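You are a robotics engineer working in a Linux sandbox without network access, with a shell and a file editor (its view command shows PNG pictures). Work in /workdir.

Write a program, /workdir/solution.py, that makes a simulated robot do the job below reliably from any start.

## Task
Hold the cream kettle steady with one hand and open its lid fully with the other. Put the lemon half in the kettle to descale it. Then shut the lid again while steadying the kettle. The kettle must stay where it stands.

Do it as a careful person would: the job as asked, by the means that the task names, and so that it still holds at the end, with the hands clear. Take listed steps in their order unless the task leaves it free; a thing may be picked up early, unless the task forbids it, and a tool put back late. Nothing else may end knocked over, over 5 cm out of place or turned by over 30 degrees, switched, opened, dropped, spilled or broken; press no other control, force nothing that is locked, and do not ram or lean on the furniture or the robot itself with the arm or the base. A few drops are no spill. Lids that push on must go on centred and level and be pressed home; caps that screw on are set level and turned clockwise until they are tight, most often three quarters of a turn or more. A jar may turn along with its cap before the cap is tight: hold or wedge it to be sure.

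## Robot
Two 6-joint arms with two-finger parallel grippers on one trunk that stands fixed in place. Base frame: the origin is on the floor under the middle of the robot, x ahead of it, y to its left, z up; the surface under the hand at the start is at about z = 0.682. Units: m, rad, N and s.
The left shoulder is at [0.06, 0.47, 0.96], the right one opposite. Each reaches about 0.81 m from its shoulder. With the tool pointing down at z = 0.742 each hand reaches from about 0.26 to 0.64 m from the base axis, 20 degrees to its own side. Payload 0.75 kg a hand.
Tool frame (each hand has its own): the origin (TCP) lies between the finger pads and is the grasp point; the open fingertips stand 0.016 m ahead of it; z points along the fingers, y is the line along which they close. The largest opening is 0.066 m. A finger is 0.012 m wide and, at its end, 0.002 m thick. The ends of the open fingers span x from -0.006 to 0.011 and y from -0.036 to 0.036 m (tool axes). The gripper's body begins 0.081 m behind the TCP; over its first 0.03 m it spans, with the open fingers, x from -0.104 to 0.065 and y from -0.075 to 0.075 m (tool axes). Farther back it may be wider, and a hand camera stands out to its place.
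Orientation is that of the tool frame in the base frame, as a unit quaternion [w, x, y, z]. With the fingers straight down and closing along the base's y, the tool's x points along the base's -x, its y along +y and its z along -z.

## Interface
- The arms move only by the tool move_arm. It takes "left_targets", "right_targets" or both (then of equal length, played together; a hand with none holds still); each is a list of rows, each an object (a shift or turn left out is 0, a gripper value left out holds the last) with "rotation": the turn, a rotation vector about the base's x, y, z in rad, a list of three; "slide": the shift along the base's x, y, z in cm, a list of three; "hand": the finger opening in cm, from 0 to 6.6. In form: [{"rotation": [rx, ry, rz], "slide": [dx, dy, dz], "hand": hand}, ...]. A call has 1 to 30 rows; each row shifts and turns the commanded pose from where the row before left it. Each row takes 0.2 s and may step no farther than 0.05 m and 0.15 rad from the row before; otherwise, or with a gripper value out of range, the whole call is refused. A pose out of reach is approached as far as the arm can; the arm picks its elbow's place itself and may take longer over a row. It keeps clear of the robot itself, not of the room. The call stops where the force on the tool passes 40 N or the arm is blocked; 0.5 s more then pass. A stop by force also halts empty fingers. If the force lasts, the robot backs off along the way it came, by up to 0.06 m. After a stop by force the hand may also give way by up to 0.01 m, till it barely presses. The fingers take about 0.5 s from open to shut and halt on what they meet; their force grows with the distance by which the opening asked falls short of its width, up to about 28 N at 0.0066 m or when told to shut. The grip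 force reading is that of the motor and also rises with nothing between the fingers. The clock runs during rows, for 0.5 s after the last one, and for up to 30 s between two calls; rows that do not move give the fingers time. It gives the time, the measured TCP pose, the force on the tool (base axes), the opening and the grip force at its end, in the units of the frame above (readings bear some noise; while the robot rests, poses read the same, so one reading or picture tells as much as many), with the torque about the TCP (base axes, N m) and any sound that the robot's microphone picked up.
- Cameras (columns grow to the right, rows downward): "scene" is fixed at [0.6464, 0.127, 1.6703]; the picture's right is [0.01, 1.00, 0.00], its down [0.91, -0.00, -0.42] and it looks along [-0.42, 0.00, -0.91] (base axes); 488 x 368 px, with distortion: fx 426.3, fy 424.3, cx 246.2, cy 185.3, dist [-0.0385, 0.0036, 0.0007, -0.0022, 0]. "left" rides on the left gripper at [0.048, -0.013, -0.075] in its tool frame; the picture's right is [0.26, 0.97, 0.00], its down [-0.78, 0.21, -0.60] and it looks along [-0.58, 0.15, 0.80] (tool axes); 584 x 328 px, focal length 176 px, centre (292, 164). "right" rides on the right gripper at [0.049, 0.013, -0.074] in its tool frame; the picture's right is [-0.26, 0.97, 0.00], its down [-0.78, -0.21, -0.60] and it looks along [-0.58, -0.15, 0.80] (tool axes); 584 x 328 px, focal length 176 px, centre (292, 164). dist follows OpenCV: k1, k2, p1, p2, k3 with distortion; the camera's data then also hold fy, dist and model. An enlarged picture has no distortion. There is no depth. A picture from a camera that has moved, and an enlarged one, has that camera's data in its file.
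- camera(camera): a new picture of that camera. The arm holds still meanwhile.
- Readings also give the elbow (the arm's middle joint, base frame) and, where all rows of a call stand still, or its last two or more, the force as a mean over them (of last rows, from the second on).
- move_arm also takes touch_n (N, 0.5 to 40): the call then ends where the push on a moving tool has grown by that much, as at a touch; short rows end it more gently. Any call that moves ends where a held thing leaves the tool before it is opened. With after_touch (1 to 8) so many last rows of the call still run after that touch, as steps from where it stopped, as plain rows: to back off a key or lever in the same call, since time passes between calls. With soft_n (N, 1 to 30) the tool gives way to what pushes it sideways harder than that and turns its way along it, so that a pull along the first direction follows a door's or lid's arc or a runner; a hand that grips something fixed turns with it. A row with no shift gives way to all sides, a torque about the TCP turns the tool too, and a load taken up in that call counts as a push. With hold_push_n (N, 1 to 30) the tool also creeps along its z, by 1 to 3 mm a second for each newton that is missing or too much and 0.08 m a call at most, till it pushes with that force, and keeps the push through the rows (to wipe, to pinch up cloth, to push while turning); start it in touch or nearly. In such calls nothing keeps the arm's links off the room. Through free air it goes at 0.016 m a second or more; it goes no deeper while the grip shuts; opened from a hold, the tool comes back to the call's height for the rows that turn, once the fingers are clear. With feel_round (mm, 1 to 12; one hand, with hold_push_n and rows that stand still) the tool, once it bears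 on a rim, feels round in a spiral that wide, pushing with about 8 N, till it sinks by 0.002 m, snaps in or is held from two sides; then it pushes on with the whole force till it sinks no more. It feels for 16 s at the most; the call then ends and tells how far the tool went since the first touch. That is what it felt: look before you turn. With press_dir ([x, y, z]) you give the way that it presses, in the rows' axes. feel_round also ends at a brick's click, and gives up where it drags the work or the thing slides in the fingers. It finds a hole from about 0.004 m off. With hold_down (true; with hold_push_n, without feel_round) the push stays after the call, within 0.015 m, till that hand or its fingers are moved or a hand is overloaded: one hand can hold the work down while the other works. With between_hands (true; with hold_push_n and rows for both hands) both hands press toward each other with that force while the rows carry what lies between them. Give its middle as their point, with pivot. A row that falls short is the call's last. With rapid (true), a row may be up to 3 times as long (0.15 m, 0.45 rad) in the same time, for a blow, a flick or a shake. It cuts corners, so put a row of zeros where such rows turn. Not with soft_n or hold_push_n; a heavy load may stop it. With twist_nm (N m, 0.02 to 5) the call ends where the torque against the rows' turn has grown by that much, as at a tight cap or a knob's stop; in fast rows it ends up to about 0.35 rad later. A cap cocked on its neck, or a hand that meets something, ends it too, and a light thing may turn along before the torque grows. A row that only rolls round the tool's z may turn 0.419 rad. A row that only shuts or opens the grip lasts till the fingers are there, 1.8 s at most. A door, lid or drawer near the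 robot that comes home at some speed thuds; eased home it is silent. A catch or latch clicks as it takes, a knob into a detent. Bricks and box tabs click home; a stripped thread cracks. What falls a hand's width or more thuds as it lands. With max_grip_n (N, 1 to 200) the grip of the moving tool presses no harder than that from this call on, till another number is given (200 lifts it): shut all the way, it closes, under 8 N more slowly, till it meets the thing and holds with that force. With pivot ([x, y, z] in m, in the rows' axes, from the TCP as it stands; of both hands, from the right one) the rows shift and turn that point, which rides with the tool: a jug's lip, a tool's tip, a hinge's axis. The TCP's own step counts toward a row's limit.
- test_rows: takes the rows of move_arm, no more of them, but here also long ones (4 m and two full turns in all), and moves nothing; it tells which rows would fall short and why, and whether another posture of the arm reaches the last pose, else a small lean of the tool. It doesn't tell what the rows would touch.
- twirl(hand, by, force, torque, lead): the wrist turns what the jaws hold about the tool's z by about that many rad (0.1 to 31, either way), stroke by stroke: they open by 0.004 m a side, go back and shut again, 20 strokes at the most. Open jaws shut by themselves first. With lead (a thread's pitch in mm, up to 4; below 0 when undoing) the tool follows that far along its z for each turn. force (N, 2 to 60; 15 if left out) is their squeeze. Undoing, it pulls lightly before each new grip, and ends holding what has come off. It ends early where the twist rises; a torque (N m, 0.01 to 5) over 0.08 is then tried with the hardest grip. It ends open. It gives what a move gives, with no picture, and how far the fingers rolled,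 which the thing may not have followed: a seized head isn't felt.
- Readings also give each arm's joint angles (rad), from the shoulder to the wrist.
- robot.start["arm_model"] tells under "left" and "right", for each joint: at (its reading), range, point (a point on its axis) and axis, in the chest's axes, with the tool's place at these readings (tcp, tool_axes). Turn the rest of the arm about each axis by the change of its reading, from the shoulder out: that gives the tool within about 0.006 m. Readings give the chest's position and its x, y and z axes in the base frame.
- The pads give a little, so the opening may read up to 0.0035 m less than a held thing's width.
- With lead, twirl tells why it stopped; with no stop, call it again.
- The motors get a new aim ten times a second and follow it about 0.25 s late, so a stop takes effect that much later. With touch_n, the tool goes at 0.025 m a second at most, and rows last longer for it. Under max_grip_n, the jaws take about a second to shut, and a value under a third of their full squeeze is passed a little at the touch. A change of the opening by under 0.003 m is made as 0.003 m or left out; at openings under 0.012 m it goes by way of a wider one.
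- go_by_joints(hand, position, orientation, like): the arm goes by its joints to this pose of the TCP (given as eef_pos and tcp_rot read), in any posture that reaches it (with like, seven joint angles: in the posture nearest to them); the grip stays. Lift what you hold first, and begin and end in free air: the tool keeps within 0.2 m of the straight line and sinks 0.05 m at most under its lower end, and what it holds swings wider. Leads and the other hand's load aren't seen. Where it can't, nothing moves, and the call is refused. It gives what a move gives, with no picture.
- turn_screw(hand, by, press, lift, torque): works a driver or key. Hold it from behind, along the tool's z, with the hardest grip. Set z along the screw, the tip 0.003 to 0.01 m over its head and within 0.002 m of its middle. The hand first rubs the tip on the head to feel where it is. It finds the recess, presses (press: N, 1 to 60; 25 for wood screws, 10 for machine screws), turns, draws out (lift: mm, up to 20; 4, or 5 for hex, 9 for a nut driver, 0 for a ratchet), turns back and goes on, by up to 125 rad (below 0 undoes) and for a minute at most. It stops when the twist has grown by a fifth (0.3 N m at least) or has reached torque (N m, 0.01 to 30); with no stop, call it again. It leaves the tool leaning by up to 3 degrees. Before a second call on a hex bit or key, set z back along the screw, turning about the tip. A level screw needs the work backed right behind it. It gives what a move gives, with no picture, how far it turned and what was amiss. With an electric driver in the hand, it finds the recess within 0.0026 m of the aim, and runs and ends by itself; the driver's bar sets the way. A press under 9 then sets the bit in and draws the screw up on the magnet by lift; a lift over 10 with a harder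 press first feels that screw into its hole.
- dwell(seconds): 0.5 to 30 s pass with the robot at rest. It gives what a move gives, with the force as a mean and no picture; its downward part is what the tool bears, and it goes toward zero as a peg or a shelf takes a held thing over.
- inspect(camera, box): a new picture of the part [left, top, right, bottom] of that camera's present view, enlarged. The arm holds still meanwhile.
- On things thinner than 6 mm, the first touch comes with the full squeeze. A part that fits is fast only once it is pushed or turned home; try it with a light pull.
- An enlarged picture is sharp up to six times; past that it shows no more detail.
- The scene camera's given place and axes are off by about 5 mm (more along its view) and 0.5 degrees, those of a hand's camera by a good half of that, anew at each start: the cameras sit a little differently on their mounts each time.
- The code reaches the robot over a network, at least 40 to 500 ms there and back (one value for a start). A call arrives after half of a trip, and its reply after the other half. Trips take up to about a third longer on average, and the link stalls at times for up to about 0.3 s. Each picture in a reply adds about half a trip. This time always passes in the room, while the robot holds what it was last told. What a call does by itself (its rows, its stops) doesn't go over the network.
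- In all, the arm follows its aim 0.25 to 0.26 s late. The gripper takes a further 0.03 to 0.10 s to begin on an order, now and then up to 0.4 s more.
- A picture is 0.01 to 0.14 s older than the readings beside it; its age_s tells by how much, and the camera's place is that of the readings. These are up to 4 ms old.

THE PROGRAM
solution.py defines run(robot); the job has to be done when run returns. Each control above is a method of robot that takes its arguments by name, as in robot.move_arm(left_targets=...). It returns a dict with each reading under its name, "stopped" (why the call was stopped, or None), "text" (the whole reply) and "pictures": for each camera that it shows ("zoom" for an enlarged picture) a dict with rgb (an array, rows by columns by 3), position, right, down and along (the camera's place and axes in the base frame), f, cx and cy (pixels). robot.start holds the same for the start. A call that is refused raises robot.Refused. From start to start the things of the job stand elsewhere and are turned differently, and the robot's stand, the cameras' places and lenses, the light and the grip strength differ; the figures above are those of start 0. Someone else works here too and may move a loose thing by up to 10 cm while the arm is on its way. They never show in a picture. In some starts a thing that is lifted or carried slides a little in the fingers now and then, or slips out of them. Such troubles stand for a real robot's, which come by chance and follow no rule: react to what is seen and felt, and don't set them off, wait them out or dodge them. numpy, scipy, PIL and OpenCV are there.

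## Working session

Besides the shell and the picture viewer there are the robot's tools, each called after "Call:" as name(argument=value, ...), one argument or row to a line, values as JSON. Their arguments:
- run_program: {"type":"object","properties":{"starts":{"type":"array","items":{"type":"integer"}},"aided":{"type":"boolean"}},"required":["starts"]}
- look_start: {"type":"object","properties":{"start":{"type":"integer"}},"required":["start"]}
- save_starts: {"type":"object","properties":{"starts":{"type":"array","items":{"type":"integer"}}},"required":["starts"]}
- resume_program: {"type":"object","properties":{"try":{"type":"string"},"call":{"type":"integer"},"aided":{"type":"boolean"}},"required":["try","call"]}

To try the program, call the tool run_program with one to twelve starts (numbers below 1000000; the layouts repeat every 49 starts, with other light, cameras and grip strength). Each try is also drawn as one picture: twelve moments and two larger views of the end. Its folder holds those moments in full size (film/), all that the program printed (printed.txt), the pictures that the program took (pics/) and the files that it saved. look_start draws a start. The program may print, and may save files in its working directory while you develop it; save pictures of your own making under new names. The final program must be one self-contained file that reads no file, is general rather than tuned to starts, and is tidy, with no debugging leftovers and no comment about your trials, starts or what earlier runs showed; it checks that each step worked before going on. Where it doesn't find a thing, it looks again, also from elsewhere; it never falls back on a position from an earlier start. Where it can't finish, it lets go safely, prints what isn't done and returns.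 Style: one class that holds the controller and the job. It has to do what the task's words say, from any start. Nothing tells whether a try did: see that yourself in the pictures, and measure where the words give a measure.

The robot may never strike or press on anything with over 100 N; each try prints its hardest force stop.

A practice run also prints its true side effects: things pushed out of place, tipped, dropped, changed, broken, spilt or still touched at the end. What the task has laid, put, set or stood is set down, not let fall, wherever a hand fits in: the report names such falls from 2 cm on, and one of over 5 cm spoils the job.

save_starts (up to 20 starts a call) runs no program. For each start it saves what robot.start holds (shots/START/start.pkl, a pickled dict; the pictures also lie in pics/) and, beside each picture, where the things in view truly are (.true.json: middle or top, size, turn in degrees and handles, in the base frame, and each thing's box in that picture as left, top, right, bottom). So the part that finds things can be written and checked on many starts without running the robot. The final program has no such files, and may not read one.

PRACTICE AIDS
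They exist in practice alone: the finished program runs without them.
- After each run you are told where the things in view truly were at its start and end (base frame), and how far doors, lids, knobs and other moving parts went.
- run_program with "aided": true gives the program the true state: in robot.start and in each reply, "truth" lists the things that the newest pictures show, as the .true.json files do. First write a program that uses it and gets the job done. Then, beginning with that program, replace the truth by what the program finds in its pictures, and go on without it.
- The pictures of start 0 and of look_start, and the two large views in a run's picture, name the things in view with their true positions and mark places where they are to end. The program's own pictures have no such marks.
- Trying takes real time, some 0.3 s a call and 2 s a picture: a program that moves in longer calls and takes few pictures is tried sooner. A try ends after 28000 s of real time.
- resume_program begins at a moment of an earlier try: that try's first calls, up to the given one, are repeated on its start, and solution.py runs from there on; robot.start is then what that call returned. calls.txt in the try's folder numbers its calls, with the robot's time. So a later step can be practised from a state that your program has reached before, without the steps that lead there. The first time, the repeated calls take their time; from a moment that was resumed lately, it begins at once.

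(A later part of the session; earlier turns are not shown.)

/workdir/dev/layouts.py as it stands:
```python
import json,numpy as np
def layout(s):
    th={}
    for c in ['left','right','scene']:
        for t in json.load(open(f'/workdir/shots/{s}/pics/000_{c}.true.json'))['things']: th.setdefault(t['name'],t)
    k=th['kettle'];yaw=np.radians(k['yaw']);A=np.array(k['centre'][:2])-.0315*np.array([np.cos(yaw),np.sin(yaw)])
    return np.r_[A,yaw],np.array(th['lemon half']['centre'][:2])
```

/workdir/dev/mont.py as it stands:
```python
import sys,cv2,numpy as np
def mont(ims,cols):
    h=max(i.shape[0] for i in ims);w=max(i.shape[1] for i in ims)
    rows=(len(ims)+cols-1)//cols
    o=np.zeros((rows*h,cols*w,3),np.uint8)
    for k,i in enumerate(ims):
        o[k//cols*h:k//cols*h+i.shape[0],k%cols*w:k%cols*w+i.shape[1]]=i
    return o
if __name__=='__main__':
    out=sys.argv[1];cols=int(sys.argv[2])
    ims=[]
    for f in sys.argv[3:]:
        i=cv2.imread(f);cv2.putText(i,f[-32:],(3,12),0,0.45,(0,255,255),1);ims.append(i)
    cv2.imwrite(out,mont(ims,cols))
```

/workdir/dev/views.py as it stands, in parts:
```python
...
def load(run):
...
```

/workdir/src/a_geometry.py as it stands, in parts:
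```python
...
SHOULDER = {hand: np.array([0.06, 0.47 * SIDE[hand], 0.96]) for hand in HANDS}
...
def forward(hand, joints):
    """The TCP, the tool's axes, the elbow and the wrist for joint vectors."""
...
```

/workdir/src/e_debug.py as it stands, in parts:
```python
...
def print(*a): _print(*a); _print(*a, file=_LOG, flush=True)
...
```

Call:
run_program(
  starts=[40,41,42,45,47,7,21,22,24,48,12,0],
  aided=true,
)

```text
start 40: the program ran to its end; ended at 294 s after 185 calls; force stops 0; side effects: none; picture: runs/035_start40/film.png
truly, at the start (base frame, m): kettle middle [0.425, 0.071, 0.78], turned -97.0 degrees; kettle lid middle [0.429, 0.099, 0.881], turned to -0.0 degrees (shut 0.0, open 82.0); lemon half middle [0.519, -0.125, 0.695], turned -72.0 degrees; kettle switch middle [0.327, 0.058, 0.704], turned to -0.0 degrees (shut 0.0, open 14.0); lid middle [0.57, 0.315, 0.777], turned -81.0 degrees
truly, at the end (base frame, m): kettle middle [0.426, 0.071, 0.78], turned -97.0 degrees; kettle lid middle [0.43, 0.098, 0.881], turned to -0.0 degrees (shut 0.0, open 82.0); lid middle [0.57, 0.315, 0.777], turned -81.0 degrees
truly, parts that move: kettle lid turns from 0 (shut) to 82 (open) degrees: -0 at the start, -0 to 82 on the way, -0 at the end; kettle switch turns from 0 (shut) to 14 (open) degrees: -0 at the start, -0 to -0 on the way, 0 at the end; toaster browning dial turns from 0 (shut) to 180 (open) degrees: 90 at the start, 90 to 90 on the way, 90 at the end; toaster lever slides from 0 (shut) to 60 (open) mm: -0 at the start, -0 to -0 on the way, -0 at the end; igniter button slides from 0 (shut) to 4 (open) mm: -0 at the start, -0 to -0 on the way, -0 at the end; match box lid turns from 0 (shut) to 88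 (open) degrees: -0 at the start, -0 to -0 on the way, -0 at the end
Done.
real 911 s, robot 294 s

start 41: the program ran to its end; ended at 288 s after 185 calls; force stops 0; side effects: none; picture: runs/035_start41/film.png
truly, at the start (base frame, m): kettle middle [0.468, 0.047, 0.78], turned 106.0 degrees; kettle lid middle [0.476, 0.02, 0.881], turned to -0.0 degrees (shut 0.0, open 82.0); lemon half middle [0.456, -0.174, 0.695], turned 21.0 degrees; lid middle [0.52, 0.265, 0.777], turned -81.0 degrees; apricot jam jar middle [0.52, 0.265, 0.731], turned -81.0 degrees; kettle switch middle [0.554, 0.097, 0.704], turned to -0.0 degrees (shut 0.0, open 14.0); lid middle [0.63, 0.31, 0.777], turned -76.0 degrees
truly, at the end (base frame, m): kettle middle [0.468, 0.047, 0.78], turned 107.0 degrees; kettle lid middle [0.476, 0.02, 0.881], turned to -0.0 degrees (shut 0.0, open 82.0); lid middle [0.52, 0.265, 0.777], turned -81.0 degrees; slice of bread middle [0.449, 0.46, 0.694]; bread tray middle [0.45, 0.53, 0.704], turned -90.0 degrees; toaster browning dial middle [0.573, 0.49, 0.751], turned to 90.0 degrees (shut 0.0, open 180.0)
truly, parts that move: kettle lid turns from 0 (shut) to 82 (open) degrees: -0 at the start, -0 to 82 on the way, -0 at the end; kettle switch turns from 0 (shut) to 14 (open) degrees: -0 at the start, -0 to -0 on the way, 0 at the end; toaster browning dial turns from 0 (shut) to 180 (open) degrees: 90 at the start, 90 to 90 on the way, 90 at the end; toaster lever slides from 0 (shut) to 60 (open) mm: -0 at the start, -0 to -0 on the way, -0 at the end
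Done.
real 983 s, robot 288 s

start 42: the program ran to its end; ended at 396 s after 290 calls; force stops 0; side effects: none; picture: runs/035_start42/film.png
truly, at the start (base frame, m): kettle middle [0.464, 0.13, 0.78], turned -76.0 degrees; kettle lid middle [0.457, 0.157, 0.881], turned to -0.0 degrees (shut 0.0, open 82.0); lemon half middle [0.372, -0.137, 0.695], turned 106.0 degrees; lid middle [0.57, 0.315, 0.777], turned -81.0 degrees; apricot jam jar middle [0.57, 0.315, 0.731], turned -81.0 degrees; lid middle [0.68, 0.36, 0.777], turned -75.0 degrees; kettle switch middle [0.376, 0.083, 0.704], turned to -0.0 degrees (shut 0.0, open 14.0); slice of bread middle [0.499, 0.51, 0.694]; toaster browning dial middle [0.623, 0.54, 0.751], turned to 90.0 degrees (shut 0.0, open 180.0); strawberry jam jar middle [0.68, 0.36, 0.731], turned -75.0 degrees; toaster lever middle [0.72, 0.551, 0.808], slid to -0.0 (shut 0.0, open 0.06); bread tray middle [0.5, 0.58, 0.704], turned -90.0 degrees
truly, at the end (base frame, m): kettle middle [0.464, 0.13, 0.78], turned -76.0 degrees; kettle lid middle [0.457, 0.157, 0.881], turned to -0.0 degrees (shut 0.0, open 82.0); lid middle [0.57, 0.315, 0.777], turned -81.0 degrees
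truly, parts that move: kettle lid turns from 0 (shut) to 82 (open) degrees: -0 at the start, -0 to 82 on the way, -0 at the end; kettle switch turns from 0 (shut) to 14 (open) degrees: -0 at the start, -0 to -0 on the way, 0 at the end; toaster browning dial turns from 0 (shut) to 180 (open) degrees: 90 at the start, 90 to 90 on the way, 90 at the end; toaster lever slides from 0 (shut) to 60 (open) mm: -0 at the start, -0 to -0 on the way, -0 at the end
Setback with the lemon: the right hand lost its hold
Setback with the lemon: the right hand lost its hold
Setback with the lemon: the right hand lost its hold
Setback with the lemon: the left hand lost its hold
Done.
real 1110 s, robot 396 s

start 45: the program ran to its end; ended at 253 s after 198 calls; force stops 0; side effects: none; picture: runs/035_start45/film.png
truly, at the start (base frame, m): kettle middle [0.461, 0.065, 0.78], turned 22.0 degrees; kettle lid middle [0.435, 0.055, 0.881], turned to -0.0 degrees (shut 0.0, open 82.0); lemon half middle [0.384, -0.177, 0.695], turned 106.0 degrees; lid middle [0.52, 0.315, 0.777], turned -81.0 degrees; kettle switch middle [0.519, -0.016, 0.704], turned to -0.0 degrees (shut 0.0, open 14.0)
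truly, at the end (base frame, m): kettle middle [0.46, 0.065, 0.78], turned 21.0 degrees; kettle lid middle [0.433, 0.055, 0.881], turned to -0.0 degrees (shut 0.0, open 82.0); lid middle [0.52, 0.315, 0.777], turned -81.0 degrees; slice of bread middle [0.449, 0.51, 0.694]; bread tray middle [0.45, 0.58, 0.704], turned -90.0 degrees; toaster browning dial middle [0.573, 0.54, 0.751], turned to 90.0 degrees (shut 0.0, open 180.0)
truly, parts that move: kettle lid turns from 0 (shut) to 82 (open) degrees: -0 at the start, -0 to 82 on the way, -0 at the end; kettle switch turns from 0 (shut) to 14 (open) degrees: -0 at the start, -0 to -0 on the way, 0 at the end; toaster browning dial turns from 0 (shut) to 180 (open) degrees: 90 at the start, 90 to 90 on the way, 90 at the end; toaster lever slides from 0 (shut) to 60 (open) mm: -0 at the start, -0 to -0 on the way, -0 at the end; match box lid turns from 0 (shut) to 88 (open) degrees: -0 at the start, -0 to -0 on the way, -0 at the end
Done.
real 902 s, robot 253 s

start 47: the program ran to its end; ended at 330 s after 249 calls; force stops 0; side effects: none; picture: runs/035_start47/film.png
truly, at the start (base frame, m): kettle middle [0.473, 0.112, 0.78], turned -39.0 degrees; kettle lid middle [0.452, 0.13, 0.881], turned to -0.0 degrees (shut 0.0, open 82.0); lemon half middle [0.46, -0.076, 0.695], turned -158.0 degrees; kettle switch middle [0.431, 0.022, 0.704], turned to -0.0 degrees (shut 0.0, open 14.0); lid middle [0.52, 0.315, 0.777], turned -81.0 degrees
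truly, at the end (base frame, m): kettle middle [0.474, 0.112, 0.78], turned -39.0 degrees; kettle lid middle [0.452, 0.13, 0.881], turned to -0.0 degrees (shut 0.0, open 82.0); lid middle [0.52, 0.315, 0.777], turned -81.0 degrees; slice of bread middle [0.449, 0.51, 0.694]
truly, parts that move: kettle lid turns from 0 (shut) to 82 (open) degrees: -0 at the start, -0 to 82 on the way, -0 at the end; kettle switch turns from 0 (shut) to 14 (open) degrees: -0 at the start, -0 to -0 on the way, 0 at the end; igniter button slides from 0 (shut) to 4 (open) mm: -0 at the start, -0 to -0 on the way, -0 at the end; match box lid turns from 0 (shut) to 88 (open) degrees: -0 at the start, -0 to -0 on the way, -0 at the end; toaster browning dial turns from 0 (shut) to 180 (open) degrees: 90 at the start, 90 to 90 on the way, 90 at the end; toaster lever slides from 0 (shut) to 60 (open) mm: -0 at the start, -0 to -0 on the way, -0 at the end
Setback while trying to shut the lid: the finger did not hook the lid
Done.
real 953 s, robot 330 s

start 7: the program ran to its end; ended at 257 s after 190 calls; force stops 0; side effects: none; picture: runs/035_start7/film.png
truly, at the start (base frame, m): kettle middle [0.372, 0.121, 0.78], turned 173.0 degrees; kettle lid middle [0.4, 0.117, 0.881], turned to -0.0 degrees (shut 0.0, open 82.0); lemon half middle [0.343, -0.124, 0.695], turned -176.0 degrees; kettle switch middle [0.36, 0.22, 0.704], turned to -0.0 degrees (shut 0.0, open 14.0); lid middle [0.52, 0.365, 0.777], turned -81.0 degrees; apricot jam jar middle [0.52, 0.365, 0.731], turned -81.0 degrees
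truly, at the end (base frame, m): kettle middle [0.374, 0.12, 0.78], turned 173.0 degrees; kettle lid middle [0.402, 0.116, 0.881], turned to -0.0 degrees (shut 0.0, open 82.0); lid middle [0.52, 0.365, 0.777], turned -81.0 degrees; apricot jam jar middle [0.52, 0.365, 0.731], turned -81.0 degrees; slice of bread middle [0.449, 0.56, 0.694]
truly, parts that move: kettle lid turns from 0 (shut) to 82 (open) degrees: -0 at the start, -0 to 82 on the way, -0 at the end; kettle switch turns from 0 (shut) to 14 (open) degrees: -0 at the start, -0 to -0 on the way, 0 at the end; toaster browning dial turns from 0 (shut) to 180 (open) degrees: 90 at the start, 90 to 90 on the way, 90 at the end; toaster lever slides from 0 (shut) to 60 (open) mm: -0 at the start, -0 to -0 on the way, -0 at the end; match box lid turns from 0 (shut) to 88 (open) degrees: -0 at the start, -0 to -0 on the way, -0 at the end
Done.
real 778 s, robot 257 s

start 21: the program ran to its end; ended at 284 s after 185 calls; force stops 0; side effects: none; picture: runs/035_start21/film.png
truly, at the start (base frame, m): kettle middle [0.473, 0.147, 0.78], turned -163.0 degrees; kettle lid middle [0.5, 0.154, 0.881], turned to -0.0 degrees (shut 0.0, open 82.0); lemon half middle [0.515, -0.043, 0.695], turned -9.0 degrees; lid middle [0.52, 0.315, 0.777], turned -81.0 degrees
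truly, at the end (base frame, m): kettle middle [0.475, 0.145, 0.78], turned -163.0 degrees; kettle lid middle [0.502, 0.152, 0.881], turned to -0.0 degrees (shut 0.0, open 82.0); lid middle [0.52, 0.315, 0.777], turned -81.0 degrees; slice of bread middle [0.449, 0.51, 0.694]; toaster browning dial middle [0.573, 0.54, 0.751], turned to 90.0 degrees (shut 0.0, open 180.0); bread tray middle [0.45, 0.58, 0.704], turned -90.0 degrees
truly, parts that move: kettle lid turns from 0 (shut) to 82 (open) degrees: -0 at the start, -0 to 82 on the way, -0 at the end; kettle switch turns from 0 (shut) to 14 (open) degrees: -0 at the start, -0 to -0 on the way, 0 at the end; toaster browning dial turns from 0 (shut) to 180 (open) degrees: 90 at the start, 90 to 90 on the way, 90 at the end; toaster lever slides from 0 (shut) to 60 (open) mm: -0 at the start, -0 to -0 on the way, -0 at the end; match box lid turns from 0 (shut) to 88 (open) degrees: -0 at the start, -0 to -0 on the way, -0 at the end; left ring knob turns from 0 (shut) to 160 (open) degrees: 0 at the start, 0 to 0 on the way, 0 at the end
Done.
real 848 s, robot 284 s

start 22: the program ran to its end; ended at 321 s after 188 calls; force stops 0; side effects: none; picture: runs/035_start22/film.png
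truly, at the start (base frame, m): kettle middle [0.407, 0.149, 0.78], turned -154.0 degrees; kettle lid middle [0.432, 0.161, 0.881], turned to -0.0 degrees (shut 0.0, open 82.0); lemon half middle [0.518, -0.035, 0.695], turned -164.0 degrees; lid middle [0.52, 0.365, 0.777], turned -81.0 degrees; apricot jam jar middle [0.52, 0.365, 0.731], turned -81.0 degrees; lid middle [0.63, 0.41, 0.777], turned -76.0 degrees; kettle switch middle [0.343, 0.226, 0.704], turned to -0.0 degrees (shut 0.0, open 14.0); strawberry jam jar middle [0.63, 0.41, 0.731], turned -76.0 degrees; slice of bread middle [0.449, 0.56, 0.694]; toaster lever middle [0.67, 0.601, 0.808], slid to -0.0 (shut 0.0, open 0.06)
truly, at the end (base frame, m): kettle middle [0.407, 0.149, 0.78], turned -154.0 degrees; kettle lid middle [0.433, 0.161, 0.881], turned to -0.0 degrees (shut 0.0, open 82.0); lid middle [0.52, 0.365, 0.777], turned -81.0 degrees; apricot jam jar middle [0.52, 0.365, 0.731], turned -81.0 degrees; slice of bread middle [0.449, 0.56, 0.694]
truly, parts that move: kettle lid turns from 0 (shut) to 82 (open) degrees: -0 at the start, -0 to 82 on the way, -0 at the end; kettle switch turns from 0 (shut) to 14 (open) degrees: -0 at the start, -0 to -0 on the way, 0 at the end; toaster lever slides from 0 (shut) to 60 (open) mm: -0 at the start, -0 to -0 on the way, -0 at the end; toaster browning dial turns from 0 (shut) to 180 (open) degrees: 90 at the start, 90 to 90 on the way, 90 at the end; match box lid turns from 0 (shut) to 88 (open) degrees: -0 at the start, -0 to -0 on the way, -0 at the end
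Done.
real 888 s, robot 321 s

start 24: the program ran to its end; ended at 319 s after 189 calls; force stops 0; side effects: none; picture: runs/035_start24/film.png
truly, at the start (base frame, m): kettle middle [0.37, 0.089, 0.78], turned 173.0 degrees; kettle lid middle [0.398, 0.085, 0.881], turned to -0.0 degrees (shut 0.0, open 82.0); lemon half middle [0.424, -0.142, 0.695], turned -54.0 degrees; lid middle [0.52, 0.265, 0.777], turned -81.0 degrees; kettle switch middle [0.358, 0.188, 0.704], turned to -0.0 degrees (shut 0.0, open 14.0); apricot jam jar middle [0.52, 0.265, 0.731], turned -81.0 degrees; lid middle [0.63, 0.31, 0.777], turned -75.0 degrees; slice of bread middle [0.449, 0.46, 0.694]; strawberry jam jar middle [0.63, 0.31, 0.731], turned -75.0 degrees
truly, at the end (base frame, m): kettle middle [0.371, 0.086, 0.78], turned 172.0 degrees; kettle lid middle [0.399, 0.082, 0.881], turned to -0.0 degrees (shut 0.0, open 82.0); lid middle [0.52, 0.265, 0.777], turned -81.0 degrees; slice of bread middle [0.449, 0.46, 0.694]; bread tray middle [0.45, 0.53, 0.704], turned -90.0 degrees
truly, parts that move: kettle lid turns from 0 (shut) to 82 (open) degrees: -0 at the start, -0 to 82 on the way, -0 at the end; kettle switch turns from 0 (shut) to 14 (open) degrees: -0 at the start, -0 to -0 on the way, 0 at the end; toaster browning dial turns from 0 (shut) to 180 (open) degrees: 90 at the start, 90 to 90 on the way, 90 at the end; toaster lever slides from 0 (shut) to 60 (open) mm: -0 at the start, -0 to -0 on the way, -0 at the end; left ring knob turns from 0 (shut) to 160 (open) degrees: 0 at the start, 0 to 0 on the way, 0 at the end; match box lid turns from 0 (shut) to 88 (open) degrees: -0 at the start, -0 to -0 on the way, -0 at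 the end
Done.
real 935 s, robot 319 s

start 48: the program ran to its end; ended at 295 s after 208 calls; force stops 0; side effects: none; picture: runs/035_start48/film.png
truly, at the start (base frame, m): kettle middle [0.436, 0.169, 0.78], turned 139.0 degrees; kettle lid middle [0.457, 0.151, 0.881], turned to -0.0 degrees (shut 0.0, open 82.0); lemon half middle [0.43, -0.104, 0.695], turned 151.0 degrees; kettle switch middle [0.481, 0.258, 0.704], turned to -0.0 degrees (shut 0.0, open 14.0); lid middle [0.57, 0.365, 0.777], turned -81.0 degrees; apricot jam jar middle [0.57, 0.365, 0.731], turned -81.0 degrees
truly, at the end (base frame, m): kettle middle [0.439, 0.168, 0.78], turned 139.0 degrees; kettle lid middle [0.46, 0.149, 0.881], turned to -0.0 degrees (shut 0.0, open 82.0); lid middle [0.57, 0.365, 0.777], turned -81.0 degrees
truly, parts that move: kettle lid turns from 0 (shut) to 82 (open) degrees: -0 at the start, -0 to 82 on the way, -0 at the end; kettle switch turns from 0 (shut) to 14 (open) degrees: -0 at the start, -0 to -0 on the way, 0 at the end; toaster browning dial turns from 0 (shut) to 180 (open) degrees: 90 at the start, 90 to 90 on the way, 90 at the end
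Done.
real 849 s, robot 295 s

start 12: the program ran to its end; ended at 510 s after 343 calls; force stops 3, the hardest at 40 N; side effects: none; picture: runs/035_start12/film.png
truly, at the start (base frame, m): kettle middle [0.507, 0.018, 0.78], turned 178.0 degrees; kettle lid middle [0.535, 0.017, 0.881], turned to -0.0 degrees (shut 0.0, open 82.0); lemon half middle [0.533, -0.156, 0.695], turned 130.0 degrees; lid middle [0.52, 0.215, 0.777], turned -81.0 degrees; kettle switch middle [0.486, 0.115, 0.704], turned to -0.0 degrees (shut 0.0, open 14.0); apricot jam jar middle [0.52, 0.215, 0.731], turned -81.0 degrees
truly, at the end (base frame, m): kettle middle [0.515, 0.011, 0.78], turned 177.0 degrees; kettle lid middle [0.543, 0.009, 0.881], turned to -0.0 degrees (shut 0.0, open 82.0); lemon half middle [0.557, 0.021, 0.709], turned -120.0 degrees; bread tray middle [0.45, 0.48, 0.704], turned -90.0 degrees; slice of bread middle [0.449, 0.41, 0.694]; toaster browning dial middle [0.573, 0.44, 0.751], turned to 90.0 degrees (shut 0.0, open 180.0); slice of bread middle [0.449, 0.55, 0.694]
truly, parts that move: kettle lid turns from 0 (shut) to 82 (open) degrees: -0 at the start, -0 to 82 on the way, -0 at the end; kettle switch turns from 0 (shut) to 14 (open) degrees: -0 at the start, -0 to -0 on the way, 0 at the end; toaster browning dial turns from 0 (shut) to 180 (open) degrees: 90 at the start, 90 to 90 on the way, 90 at the end; toaster lever slides from 0 (shut) to 60 (open) mm: -0 at the start, -0 to -0 on the way, -0 at the end; igniter button slides from 0 (shut) to 4 (open) mm: -0 at the start, -0 to -0 on the way, -0 at the end; match box lid turns from 0 (shut) to 88 (open) degrees: -0 at the start, -0 to -0 on the way, -0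 at the end
Setback while trying to open the lid: the left arm was stopped
Setback while trying to open the lid: the left arm was stopped
Setback while trying to open the lid: the left arm was stopped
Setback with the lemon: the right hand lost its hold
Done.
real 1511 s, robot 510 s

start 0: the program ran to its end; ended at 247 s after 172 calls; force stops 0; side effects: none; picture: runs/035_start0/film.png
truly, at the start (base frame, m): kettle middle [0.421, 0.137, 0.78], turned -147.0 degrees; kettle lid middle [0.444, 0.152, 0.881], turned to -0.0 degrees (shut 0.0, open 82.0); lemon half middle [0.467, -0.033, 0.695], turned 85.0 degrees; lid middle [0.52, 0.365, 0.777], turned -81.0 degrees; kettle switch middle [0.348, 0.205, 0.704], turned to -0.0 degrees (shut 0.0, open 14.0)
truly, at the end (base frame, m): kettle middle [0.422, 0.137, 0.78], turned -147.0 degrees; kettle lid middle [0.446, 0.152, 0.881], turned to -0.0 degrees (shut 0.0, open 82.0); lid middle [0.52, 0.365, 0.777], turned -81.0 degrees; apricot jam jar middle [0.52, 0.365, 0.731], turned -81.0 degrees; slice of bread middle [0.449, 0.56, 0.694]
truly, parts that move: kettle lid turns from 0 (shut) to 82 (open) degrees: -0 at the start, -0 to 81.9 on the way, -0 at the end; kettle switch turns from 0 (shut) to 14 (open) degrees: -0 at the start, -0 to -0 on the way, 0 at the end; toaster browning dial turns from 0 (shut) to 180 (open) degrees: 90 at the start, 90 to 90 on the way, 90 at the end
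Done.
real 750 s, robot 247 s
```

```bash
cd /workdir; cp -r src src_035; grep -n -E "plan|knob|>|!!|Setback|follow|lean|TRUE" runs/035_start12/log.txt | cut -c1-190 | head -110
```

```text
8:   10  > open_lid
9:   10   > hold_kettle
10:   10    plan right 0.9 {'at': 16.0, 'azimuth': 75.0, 'elevation': 12.0, 'flip': 1.0, 'roll': 0.0, 'shy': -0.003}
11:   16    gap r 0.044 -> 0.0439 0.0
16:   28    gap r 0.0 -> 0.0228 32.6
17:   30    lean r [-1.5  0.  -5. ] moved [ 1.4 -0.9 -1.2] F12 gap 0.0224
18:   30   TRUE after hold_kettle K [0.507, 0.018] 178.0 tilt 0 lid -0.0 L [0.533, -0.156, 0.695] tilt 0
19:   30   > grip_knob
20:   30    knob {'azimuth': 5.03, 'elevation': 0.52, 'follow': 1.0, 'flip': 1.0, 'sweep': 1.43}
21:   31    gap l 0.048 -> 0.0479 0.1
26:   45    gap l 0.0 -> 0.0224 32.7
27:   45   TRUE after grip_knob K [0.507, 0.018] 178.0 tilt 0 lid -0.0 L [0.533, -0.156, 0.695] tilt 0
28:   45   > free_catch
29:   47    lean l [0.3 0.  3. ] moved [ 0.2  0.2 -0.2] F14 gap 0.0228
30:   48    lean l [0.6 0.  6. ] moved [0.9 0.  0.9] F20 gap 0.0224
31:   50    lean r [-2.4  0.  -7.4] moved [ 1.3 -0.9 -1.1] F15 gap 0.0224
32:   51    lean l [0.9 0.  9. ] moved [0.5 1.4 5. ] F19 gap 0.0224
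33:   52    lean r [-3.3  0.  -9.8] moved [ 0.3  0.4 -2.5] F15 gap 0.0221
34:   54    lean l [ 1.2  0.  12. ] moved [-0.4  2.8  9.3] F26 gap 0.0224
35:   54    lean r [-1.5  0.  -5. ] moved [-2.4  2.1 -2.7] F10 gap 0.0221
36:   54   TRUE after free_catch K [0.51, 0.015] 178.0 tilt 0 lid 7.0 L [0.533, -0.156, 0.695] tilt 0
37:   56   !! stopped in row 3 (left hand): the force on the tool passed its limit at 40  [] {'left': 12, 'right': 1}
38:   56  TRUE after open_lid K [0.51, 0.014] 178.0 tilt 0 lid 8.5 L [0.533, -0.156, 0.695] tilt 0
39:Setback while trying to open the lid: the left arm was stopped
40:   56  > recover
41:   60   gap l 0.044 -> 0.0445 0.0
43:   72   gap r 0.044 -> 0.0439 0.0
47:   81  TRUE after recover K [0.51, 0.014] 178.0 tilt 0 lid 2.9 L [0.533, -0.156, 0.695] tilt 0
48:   81  > open_lid
49:   81   > hold_kettle
50:   81    plan right 0.9 {'at': 16.0, 'azimuth': 75.0, 'elevation': 12.0, 'flip': 1.0, 'roll': 0.0, 'shy': -0.003}
55:   99    gap r 0.0 -> 0.0228 32.9
56:  101    lean r [-1.5  0.  -5. ] moved [ 0.1 -0.2 -0.3] F11 gap 0.0224
57:  101   TRUE after hold_kettle K [0.51, 0.014] 178.0 tilt 0 lid 2.9 L [0.533, -0.156, 0.695] tilt 0
58:  101   > grip_knob
59:  101    knob {'azimuth': 5.03, 'elevation': 0.52, 'follow': 1.0, 'flip': 1.0, 'sweep': 1.43}
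60:  102    gap l 0.048 -> 0.0483 0.0
65:  115    gap l 0.0 -> 0.0228 32.5
66:  115   TRUE after grip_knob K [0.511, 0.014] 178.0 tilt 0 lid 2.6 L [0.533, -0.156, 0.695] tilt 0
67:  115   > free_catch
68:  116    lean l [0.3 0.  3. ] moved [0.4 0.1 0.3] F13 gap 0.0228
69:  118    lean l [0.6 0.  6. ] moved [0.4 0.9 1.9] F16 gap 0.0228
70:  119    lean r [-2.4  0.  -7.4] moved [-1.4 -0.1 -0.4] F15 gap 0.0224
71:  120    lean l [0.9 0.  9. ] moved [0.4 0.8 2.9] F21 gap 0.0228
72:  121    lean r [-3.3  0.  -9.8] moved [-1.6  0.5 -1.4] F18 gap 0.0224
73:  123    lean l [ 1.2  0.  12. ] moved [0.3 3.1 7.6] F22 gap 0.0224
74:  124    lean r [-1.5  0.  -5. ] moved [-2.8  1.  -1.8] F12 gap 0.0221
75:  124   TRUE after free_catch K [0.513, 0.011] 177.0 tilt 0 lid 9.5 L [0.533, -0.156, 0.695] tilt 0
76:  125   !! stopped in row 3 (left hand): the force on the tool passed its limit at 40  [] {'left': 15, 'right': 3}
77:  125  TRUE after open_lid K [0.514, 0.011] 177.0 tilt 0 lid 11.9 L [0.533, -0.156, 0.695] tilt 0
78:Setback while trying to open the lid: the left arm was stopped
79:  125  > recover
80:  129   gap l 0.044 -> 0.0445 0.0
82:  140   gap r 0.044 -> 0.0442 0.0
86:  150  TRUE after recover K [0.514, 0.011] 177.0 tilt 0 lid 2.9 L [0.533, -0.156, 0.695] tilt 0
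87:  150  > open_lid
88:  150   > hold_kettle
89:  150    plan right 0.9 {'at': 16.0, 'azimuth': 75.0, 'elevation': 12.0, 'flip': 1.0, 'roll': 0.0, 'shy': -0.003}
94:  167    gap r 0.0 -> 0.0228 32.5
95:  168    lean r [-1.5  0.  -5. ] moved [-0.5  0.1  0.3] F15 gap 0.0224
96:  168   TRUE after hold_kettle K [0.514, 0.011] 177.0 tilt 0 lid 2.9 L [0.533, -0.156, 0.695] tilt 0
97:  168   > grip_knob
98:  168    knob {'azimuth': 5.03, 'elevation': 0.38, 'follow': 1.0, 'flip': 1.0, 'sweep': 1.43}
99:  170    gap l 0.048 -> 0.0486 0.0
104:  184    gap l 0.0 -> 0.0228 33.1
105:  184   TRUE after grip_knob K [0.514, 0.011] 177.0 tilt 0 lid 2.7 L [0.533, -0.156, 0.695] tilt 0
106:  184   > free_catch
107:  186    lean l [0.3 0.  3. ] moved [0.2 0.2 0.4] F13 gap 0.0228
108:  187    lean l [0.6 0.  6. ] moved [1.  1.2 3.4] F17 gap 0.0228
109:  188    lean r [-2.4  0.  -7.4] moved [-0.6 -0.8 -0.8] F18 gap 0.0224
110:  190    lean l [0.9 0.  9. ] moved [1.3 1.1 5.4] F25 gap 0.0224
111:  191    lean r [-1.5  0.  -5. ] moved [-0.7 -0.6 -1.1] F13 gap 0.0221
112:  191   TRUE after free_catch K [0.515, 0.01] 176.0 tilt 0 lid 7.3 L [0.533, -0.156, 0.695] tilt 0
113:  192   !! stopped in row 3 (left hand): the force on the tool passed its limit at 40  [] {'left': 18, 'right': 1}
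114:  192  TRUE after open_lid K [0.515, 0.01] 176.0 tilt 0 lid 10.5 L [0.533, -0.156, 0.695] tilt 0
115:Setback while trying to open the lid: the left arm was stopped
116:  192  > recover
117:  195   gap l 0.044 -> 0.0439 0.0
119:  209   gap r 0.044 -> 0.0442 0.1
123:  218  TRUE after recover K [0.515, 0.009] 177.0 tilt 0 lid 2.9 L [0.533, -0.156, 0.695] tilt 0
124:  218  > open_lid
125:  218   > hold_kettle
126:  218    plan left 0.9 {'at': 22.0, 'azimuth': 337.5, 'elevation': 24.0, 'flip': 1.0, 'roll': 0.0, 'shy': -0.003}
131:  235    gap l 0.0 -> 0.0197 33.0
132:  236    lean l [-1.5  0.  -5. ] moved [-0.2 -0.4 -0.5] F14 gap 0.0197
133:  236   TRUE after hold_kettle K [0.515, 0.009] 177.0 tilt 0 lid 2.9 L [0.533, -0.156, 0.695] tilt 0
134:  236   > grip_knob
135:  236    knob {'azimuth': 1.26, 'elevation': 0.38, 'follow': 1.0, 'flip': 1.0, 'sweep': 1.43}
136:  237    gap r 0.048 -> 0.0483 0.1
141:  251    gap r 0.0 -> 0.0228 32.7
142:  251   TRUE after grip_knob K [0.515, 0.009] 177.0 tilt 0 lid 2.9 L [0.533, -0.156, 0.695] tilt 0
143:  251   > free_catch
144:  253    lean r [0.3 0.  3. ] moved [-0.5  0.8  1.1] F15 gap 0.0228
145:  255    lean r [0.6 0.  6. ] moved [ 0.3 -0.7  5.1] F14 gap 0.0228
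146:  256    lean l [-1.5  0.  -5. ] moved [-1.1 -0.4  0.2] F14 gap 0.0194
147:  256   TRUE after free_catch K [0.516, 0.011] 178.0 tilt 0 lid 7.2 L [0.533, -0.156, 0.695] tilt 0
148:  260   follow r err [ 1.4 -0.1 -1.3] F17 strain [ 0.3 -0.3  0.6]
149:  260   TRUE  K [0.516, 0.011] 178.0 tilt 0 lid 26.1 L [0.533, -0.156, 0.695] tilt 0
150:  264   follow r err [-0.  -0.  -1.8] F17 strain [0.  0.  1.8]
151:  264   TRUE  K [0.516, 0.011] 178.0 tilt 0 lid 43.8 L [0.533, -0.156, 0.695] tilt 0
152:  268   follow r err [-0.8 -0.  -2. ] F6 strain [0.7 0.1 1.4]
153:  268   TRUE  K [0.516, 0.011] 178.0 tilt 0 lid 61.3 L [0.533, -0.156, 0.695] tilt 0
154:  271   follow r err [-0.5 -0.3 -1.1] F7 strain [0.5 0.1 0. ]
155:  271   TRUE  K [0.516, 0.011] 178.0 tilt 0 lid 79.6 L [0.533, -0.156, 0.695] tilt 0
156:  272   follow r err [-1.5  0.8  0.4] F9 strain [ 1.7 -0.6 -0.9]
157:  272   TRUE  K [0.515, 0.011] 178.0 tilt 0 lid 82.0 L [0.533, -0.156, 0.695] tilt 0
158:  274   gap r 0.044 -> 0.0439 0.1
161:  286  TRUE after open_lid K [0.516, 0.011] 178.0 tilt 0 lid 81.8 L [0.533, -0.156, 0.695] tilt 0
165:  286  > pick_lemon
166:  286   plan right 15.0 {'place': 68.0, 'azimuth': 255.0, 'flip': -1.0, 'elevation': 53.0, 'dip': 18.0, 'roll': -180.0, 'x': 0.508, 'y': -0.179}
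```

```bash
cd /workdir; python - <<'EOF'
import pickle, numpy as np, sys
sys.path.insert(0,'dev')
from off import *
np.set_printoptions(precision=3,suppress=True,linewidth=200)
R=pickle.load(open('runs/035_start12/rec.pkl','rb'))
for r in R:
    if 44<=r['t']<=57 or 184<=r['t']<=193:
        q=r['q']['left']; a=r['aim']['left']
        print('%.1f'%r['t'],r['ctx'],q,'aim-q',np.round((a-q)*1e3),'W%.3f'%np.linalg.norm(forward('left',q)[3]-SHOULDER['left']),r['fv']['left'],(r['st'] or '')[:20])
EOF
sed -n 28,45p runs/035_start12/calls.txt | cut -c1-260
```

```text
45.0  [-0.559  0.791  1.194  1.888 -0.682 -1.559] aim-q [  3. -12.  -1. -10.   1.   9.] W0.532 ([0.4, 1.1, 3.6], [0.07, 0.12, -0.44]) 
46.7 ('drive', 'left', 0.004) [-0.56   0.791  1.192  1.897 -0.682 -1.566] aim-q [  4. -69. -17. -19.   1.  10.] W0.533 ([-3.4, 1.4, -13.5], [-0.18, 0.07, 0.25]) 
48.2 ('drive', 'left', 0.004) [-0.559  0.789  1.192  1.899 -0.688 -1.566] aim-q [  5. -80. -23. -29.  -2.  10.] W0.533 ([0.8, -3.2, -19.4], [-0.14, -0.09, 0.39]) 
49.5 ('drive', 'right', 0.004) [-0.559  0.789  1.19   1.902 -0.688 -1.567] aim-q [  5. -80. -21. -32.  -2.  11.] W0.533 ([2.1, -3.8, -18.8], [-0.15, 0.0, 0.3]) 
50.9 ('drive', 'left', 0.004) [-0.559  0.787  1.189  1.885 -0.691 -1.541] aim-q [  6. -91. -26. -22.  10. -15.] W0.533 ([-1.5, 0.4, -18.8], [0.19, -0.4, 0.23]) 
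52.0 ('drive', 'right', 0.004) [-0.559  0.787  1.187  1.887 -0.693 -1.545] aim-q [  6. -91. -24. -24.  12. -11.] W0.533 ([-1.4, -0.7, -19.5], [0.02, -0.22, 0.21]) 
53.5 ('drive', 'left', 0.004) [-0.56   0.785  1.183  1.88  -0.691 -1.548] aim-q [   7. -103.  -25.  -25.    8.  -14.] W0.534 ([15.4, -7.9, -19.0], [0.13, 0.07, -0.61]) 
54.5 ('drive', 'right', 0.004) [-0.562  0.785  1.183  1.876 -0.689 -1.55 ] aim-q [   9. -103.  -25.  -21.    6.  -12.] W0.534 ([14.5, -8.9, -20.6], [0.08, 0.1, -0.41]) 
56.1 ('drive', 'left', 0.008) [-0.565  0.777  1.196  1.862 -0.677 -1.529] aim-q [  0. -32.  -5.   0.  -1.   0.] W0.532 ([-10.6, 5.2, -2.0], [-0.03, -0.36, 0.46]) stopped in row 3 (le
185.7 ('drive', 'left', 0.004) [-0.548  0.822  1.239  1.553 -0.695 -1.253] aim-q [  1. -69. -17. -16.  -9.  -3.] W0.526 ([-1.6, 0.4, -12.7], [0.13, -0.15, 0.62]) 
187.1 ('drive', 'left', 0.004) [-0.548  0.82   1.236  1.553 -0.703 -1.246] aim-q [  5. -80. -20. -24.  -6. -10.] W0.526 ([-3.5, 3.5, -16.1], [0.32, -0.32, 0.3]) 
188.2 ('drive', 'right', 0.004) [-0.548  0.82   1.236  1.553 -0.703 -1.248] aim-q [  5. -80. -20. -24.  -6.  -8.] W0.526 ([-3.5, 2.8, -15.4], [0.2, -0.27, 0.38]) 
189.8 ('drive', 'left', 0.004) [-0.546  0.819  1.234  1.553 -0.712 -1.25 ] aim-q [  4. -93. -23. -31.  -2.  -6.] W0.526 ([13.8, -6.6, -19.7], [0.11, -0.14, -0.27]) 
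190.7 ('drive', 'right', 0.004) [-0.546  0.819  1.234  1.552 -0.712 -1.248] aim-q [  4. -93. -23. -30.  -2.  -8.] W0.526 ([14.6, -5.6, -20.2], [0.14, -0.21, -0.38]) 
192.0 ('drive', 'left', 0.008) [-0.55   0.803  1.251  1.534 -0.703 -1.227] aim-q [  0. -32.  -5.   0.  -1.   0.] W0.524 ([-16.3, 8.5, 1.2], [0.07, -0.17, 0.57]) stopped in row 3 (le
28 40.6 s camera
29 42.3 s move_arm
30 43.2 s move_arm
31 45.0 s move_arm
32 45.2 s camera
33 46.7 s move_arm
34 48.2 s move_arm
35 49.5 s move_arm
36 50.9 s move_arm
37 52.0 s move_arm
38 53.5 s move_arm
39 54.5 s move_arm
40 54.7 s camera
41 56.1 s move_arm
42 56.3 s camera
43 58.0 s move_arm
44 60.0 s move_arm
45 63.3 s move_arm
```

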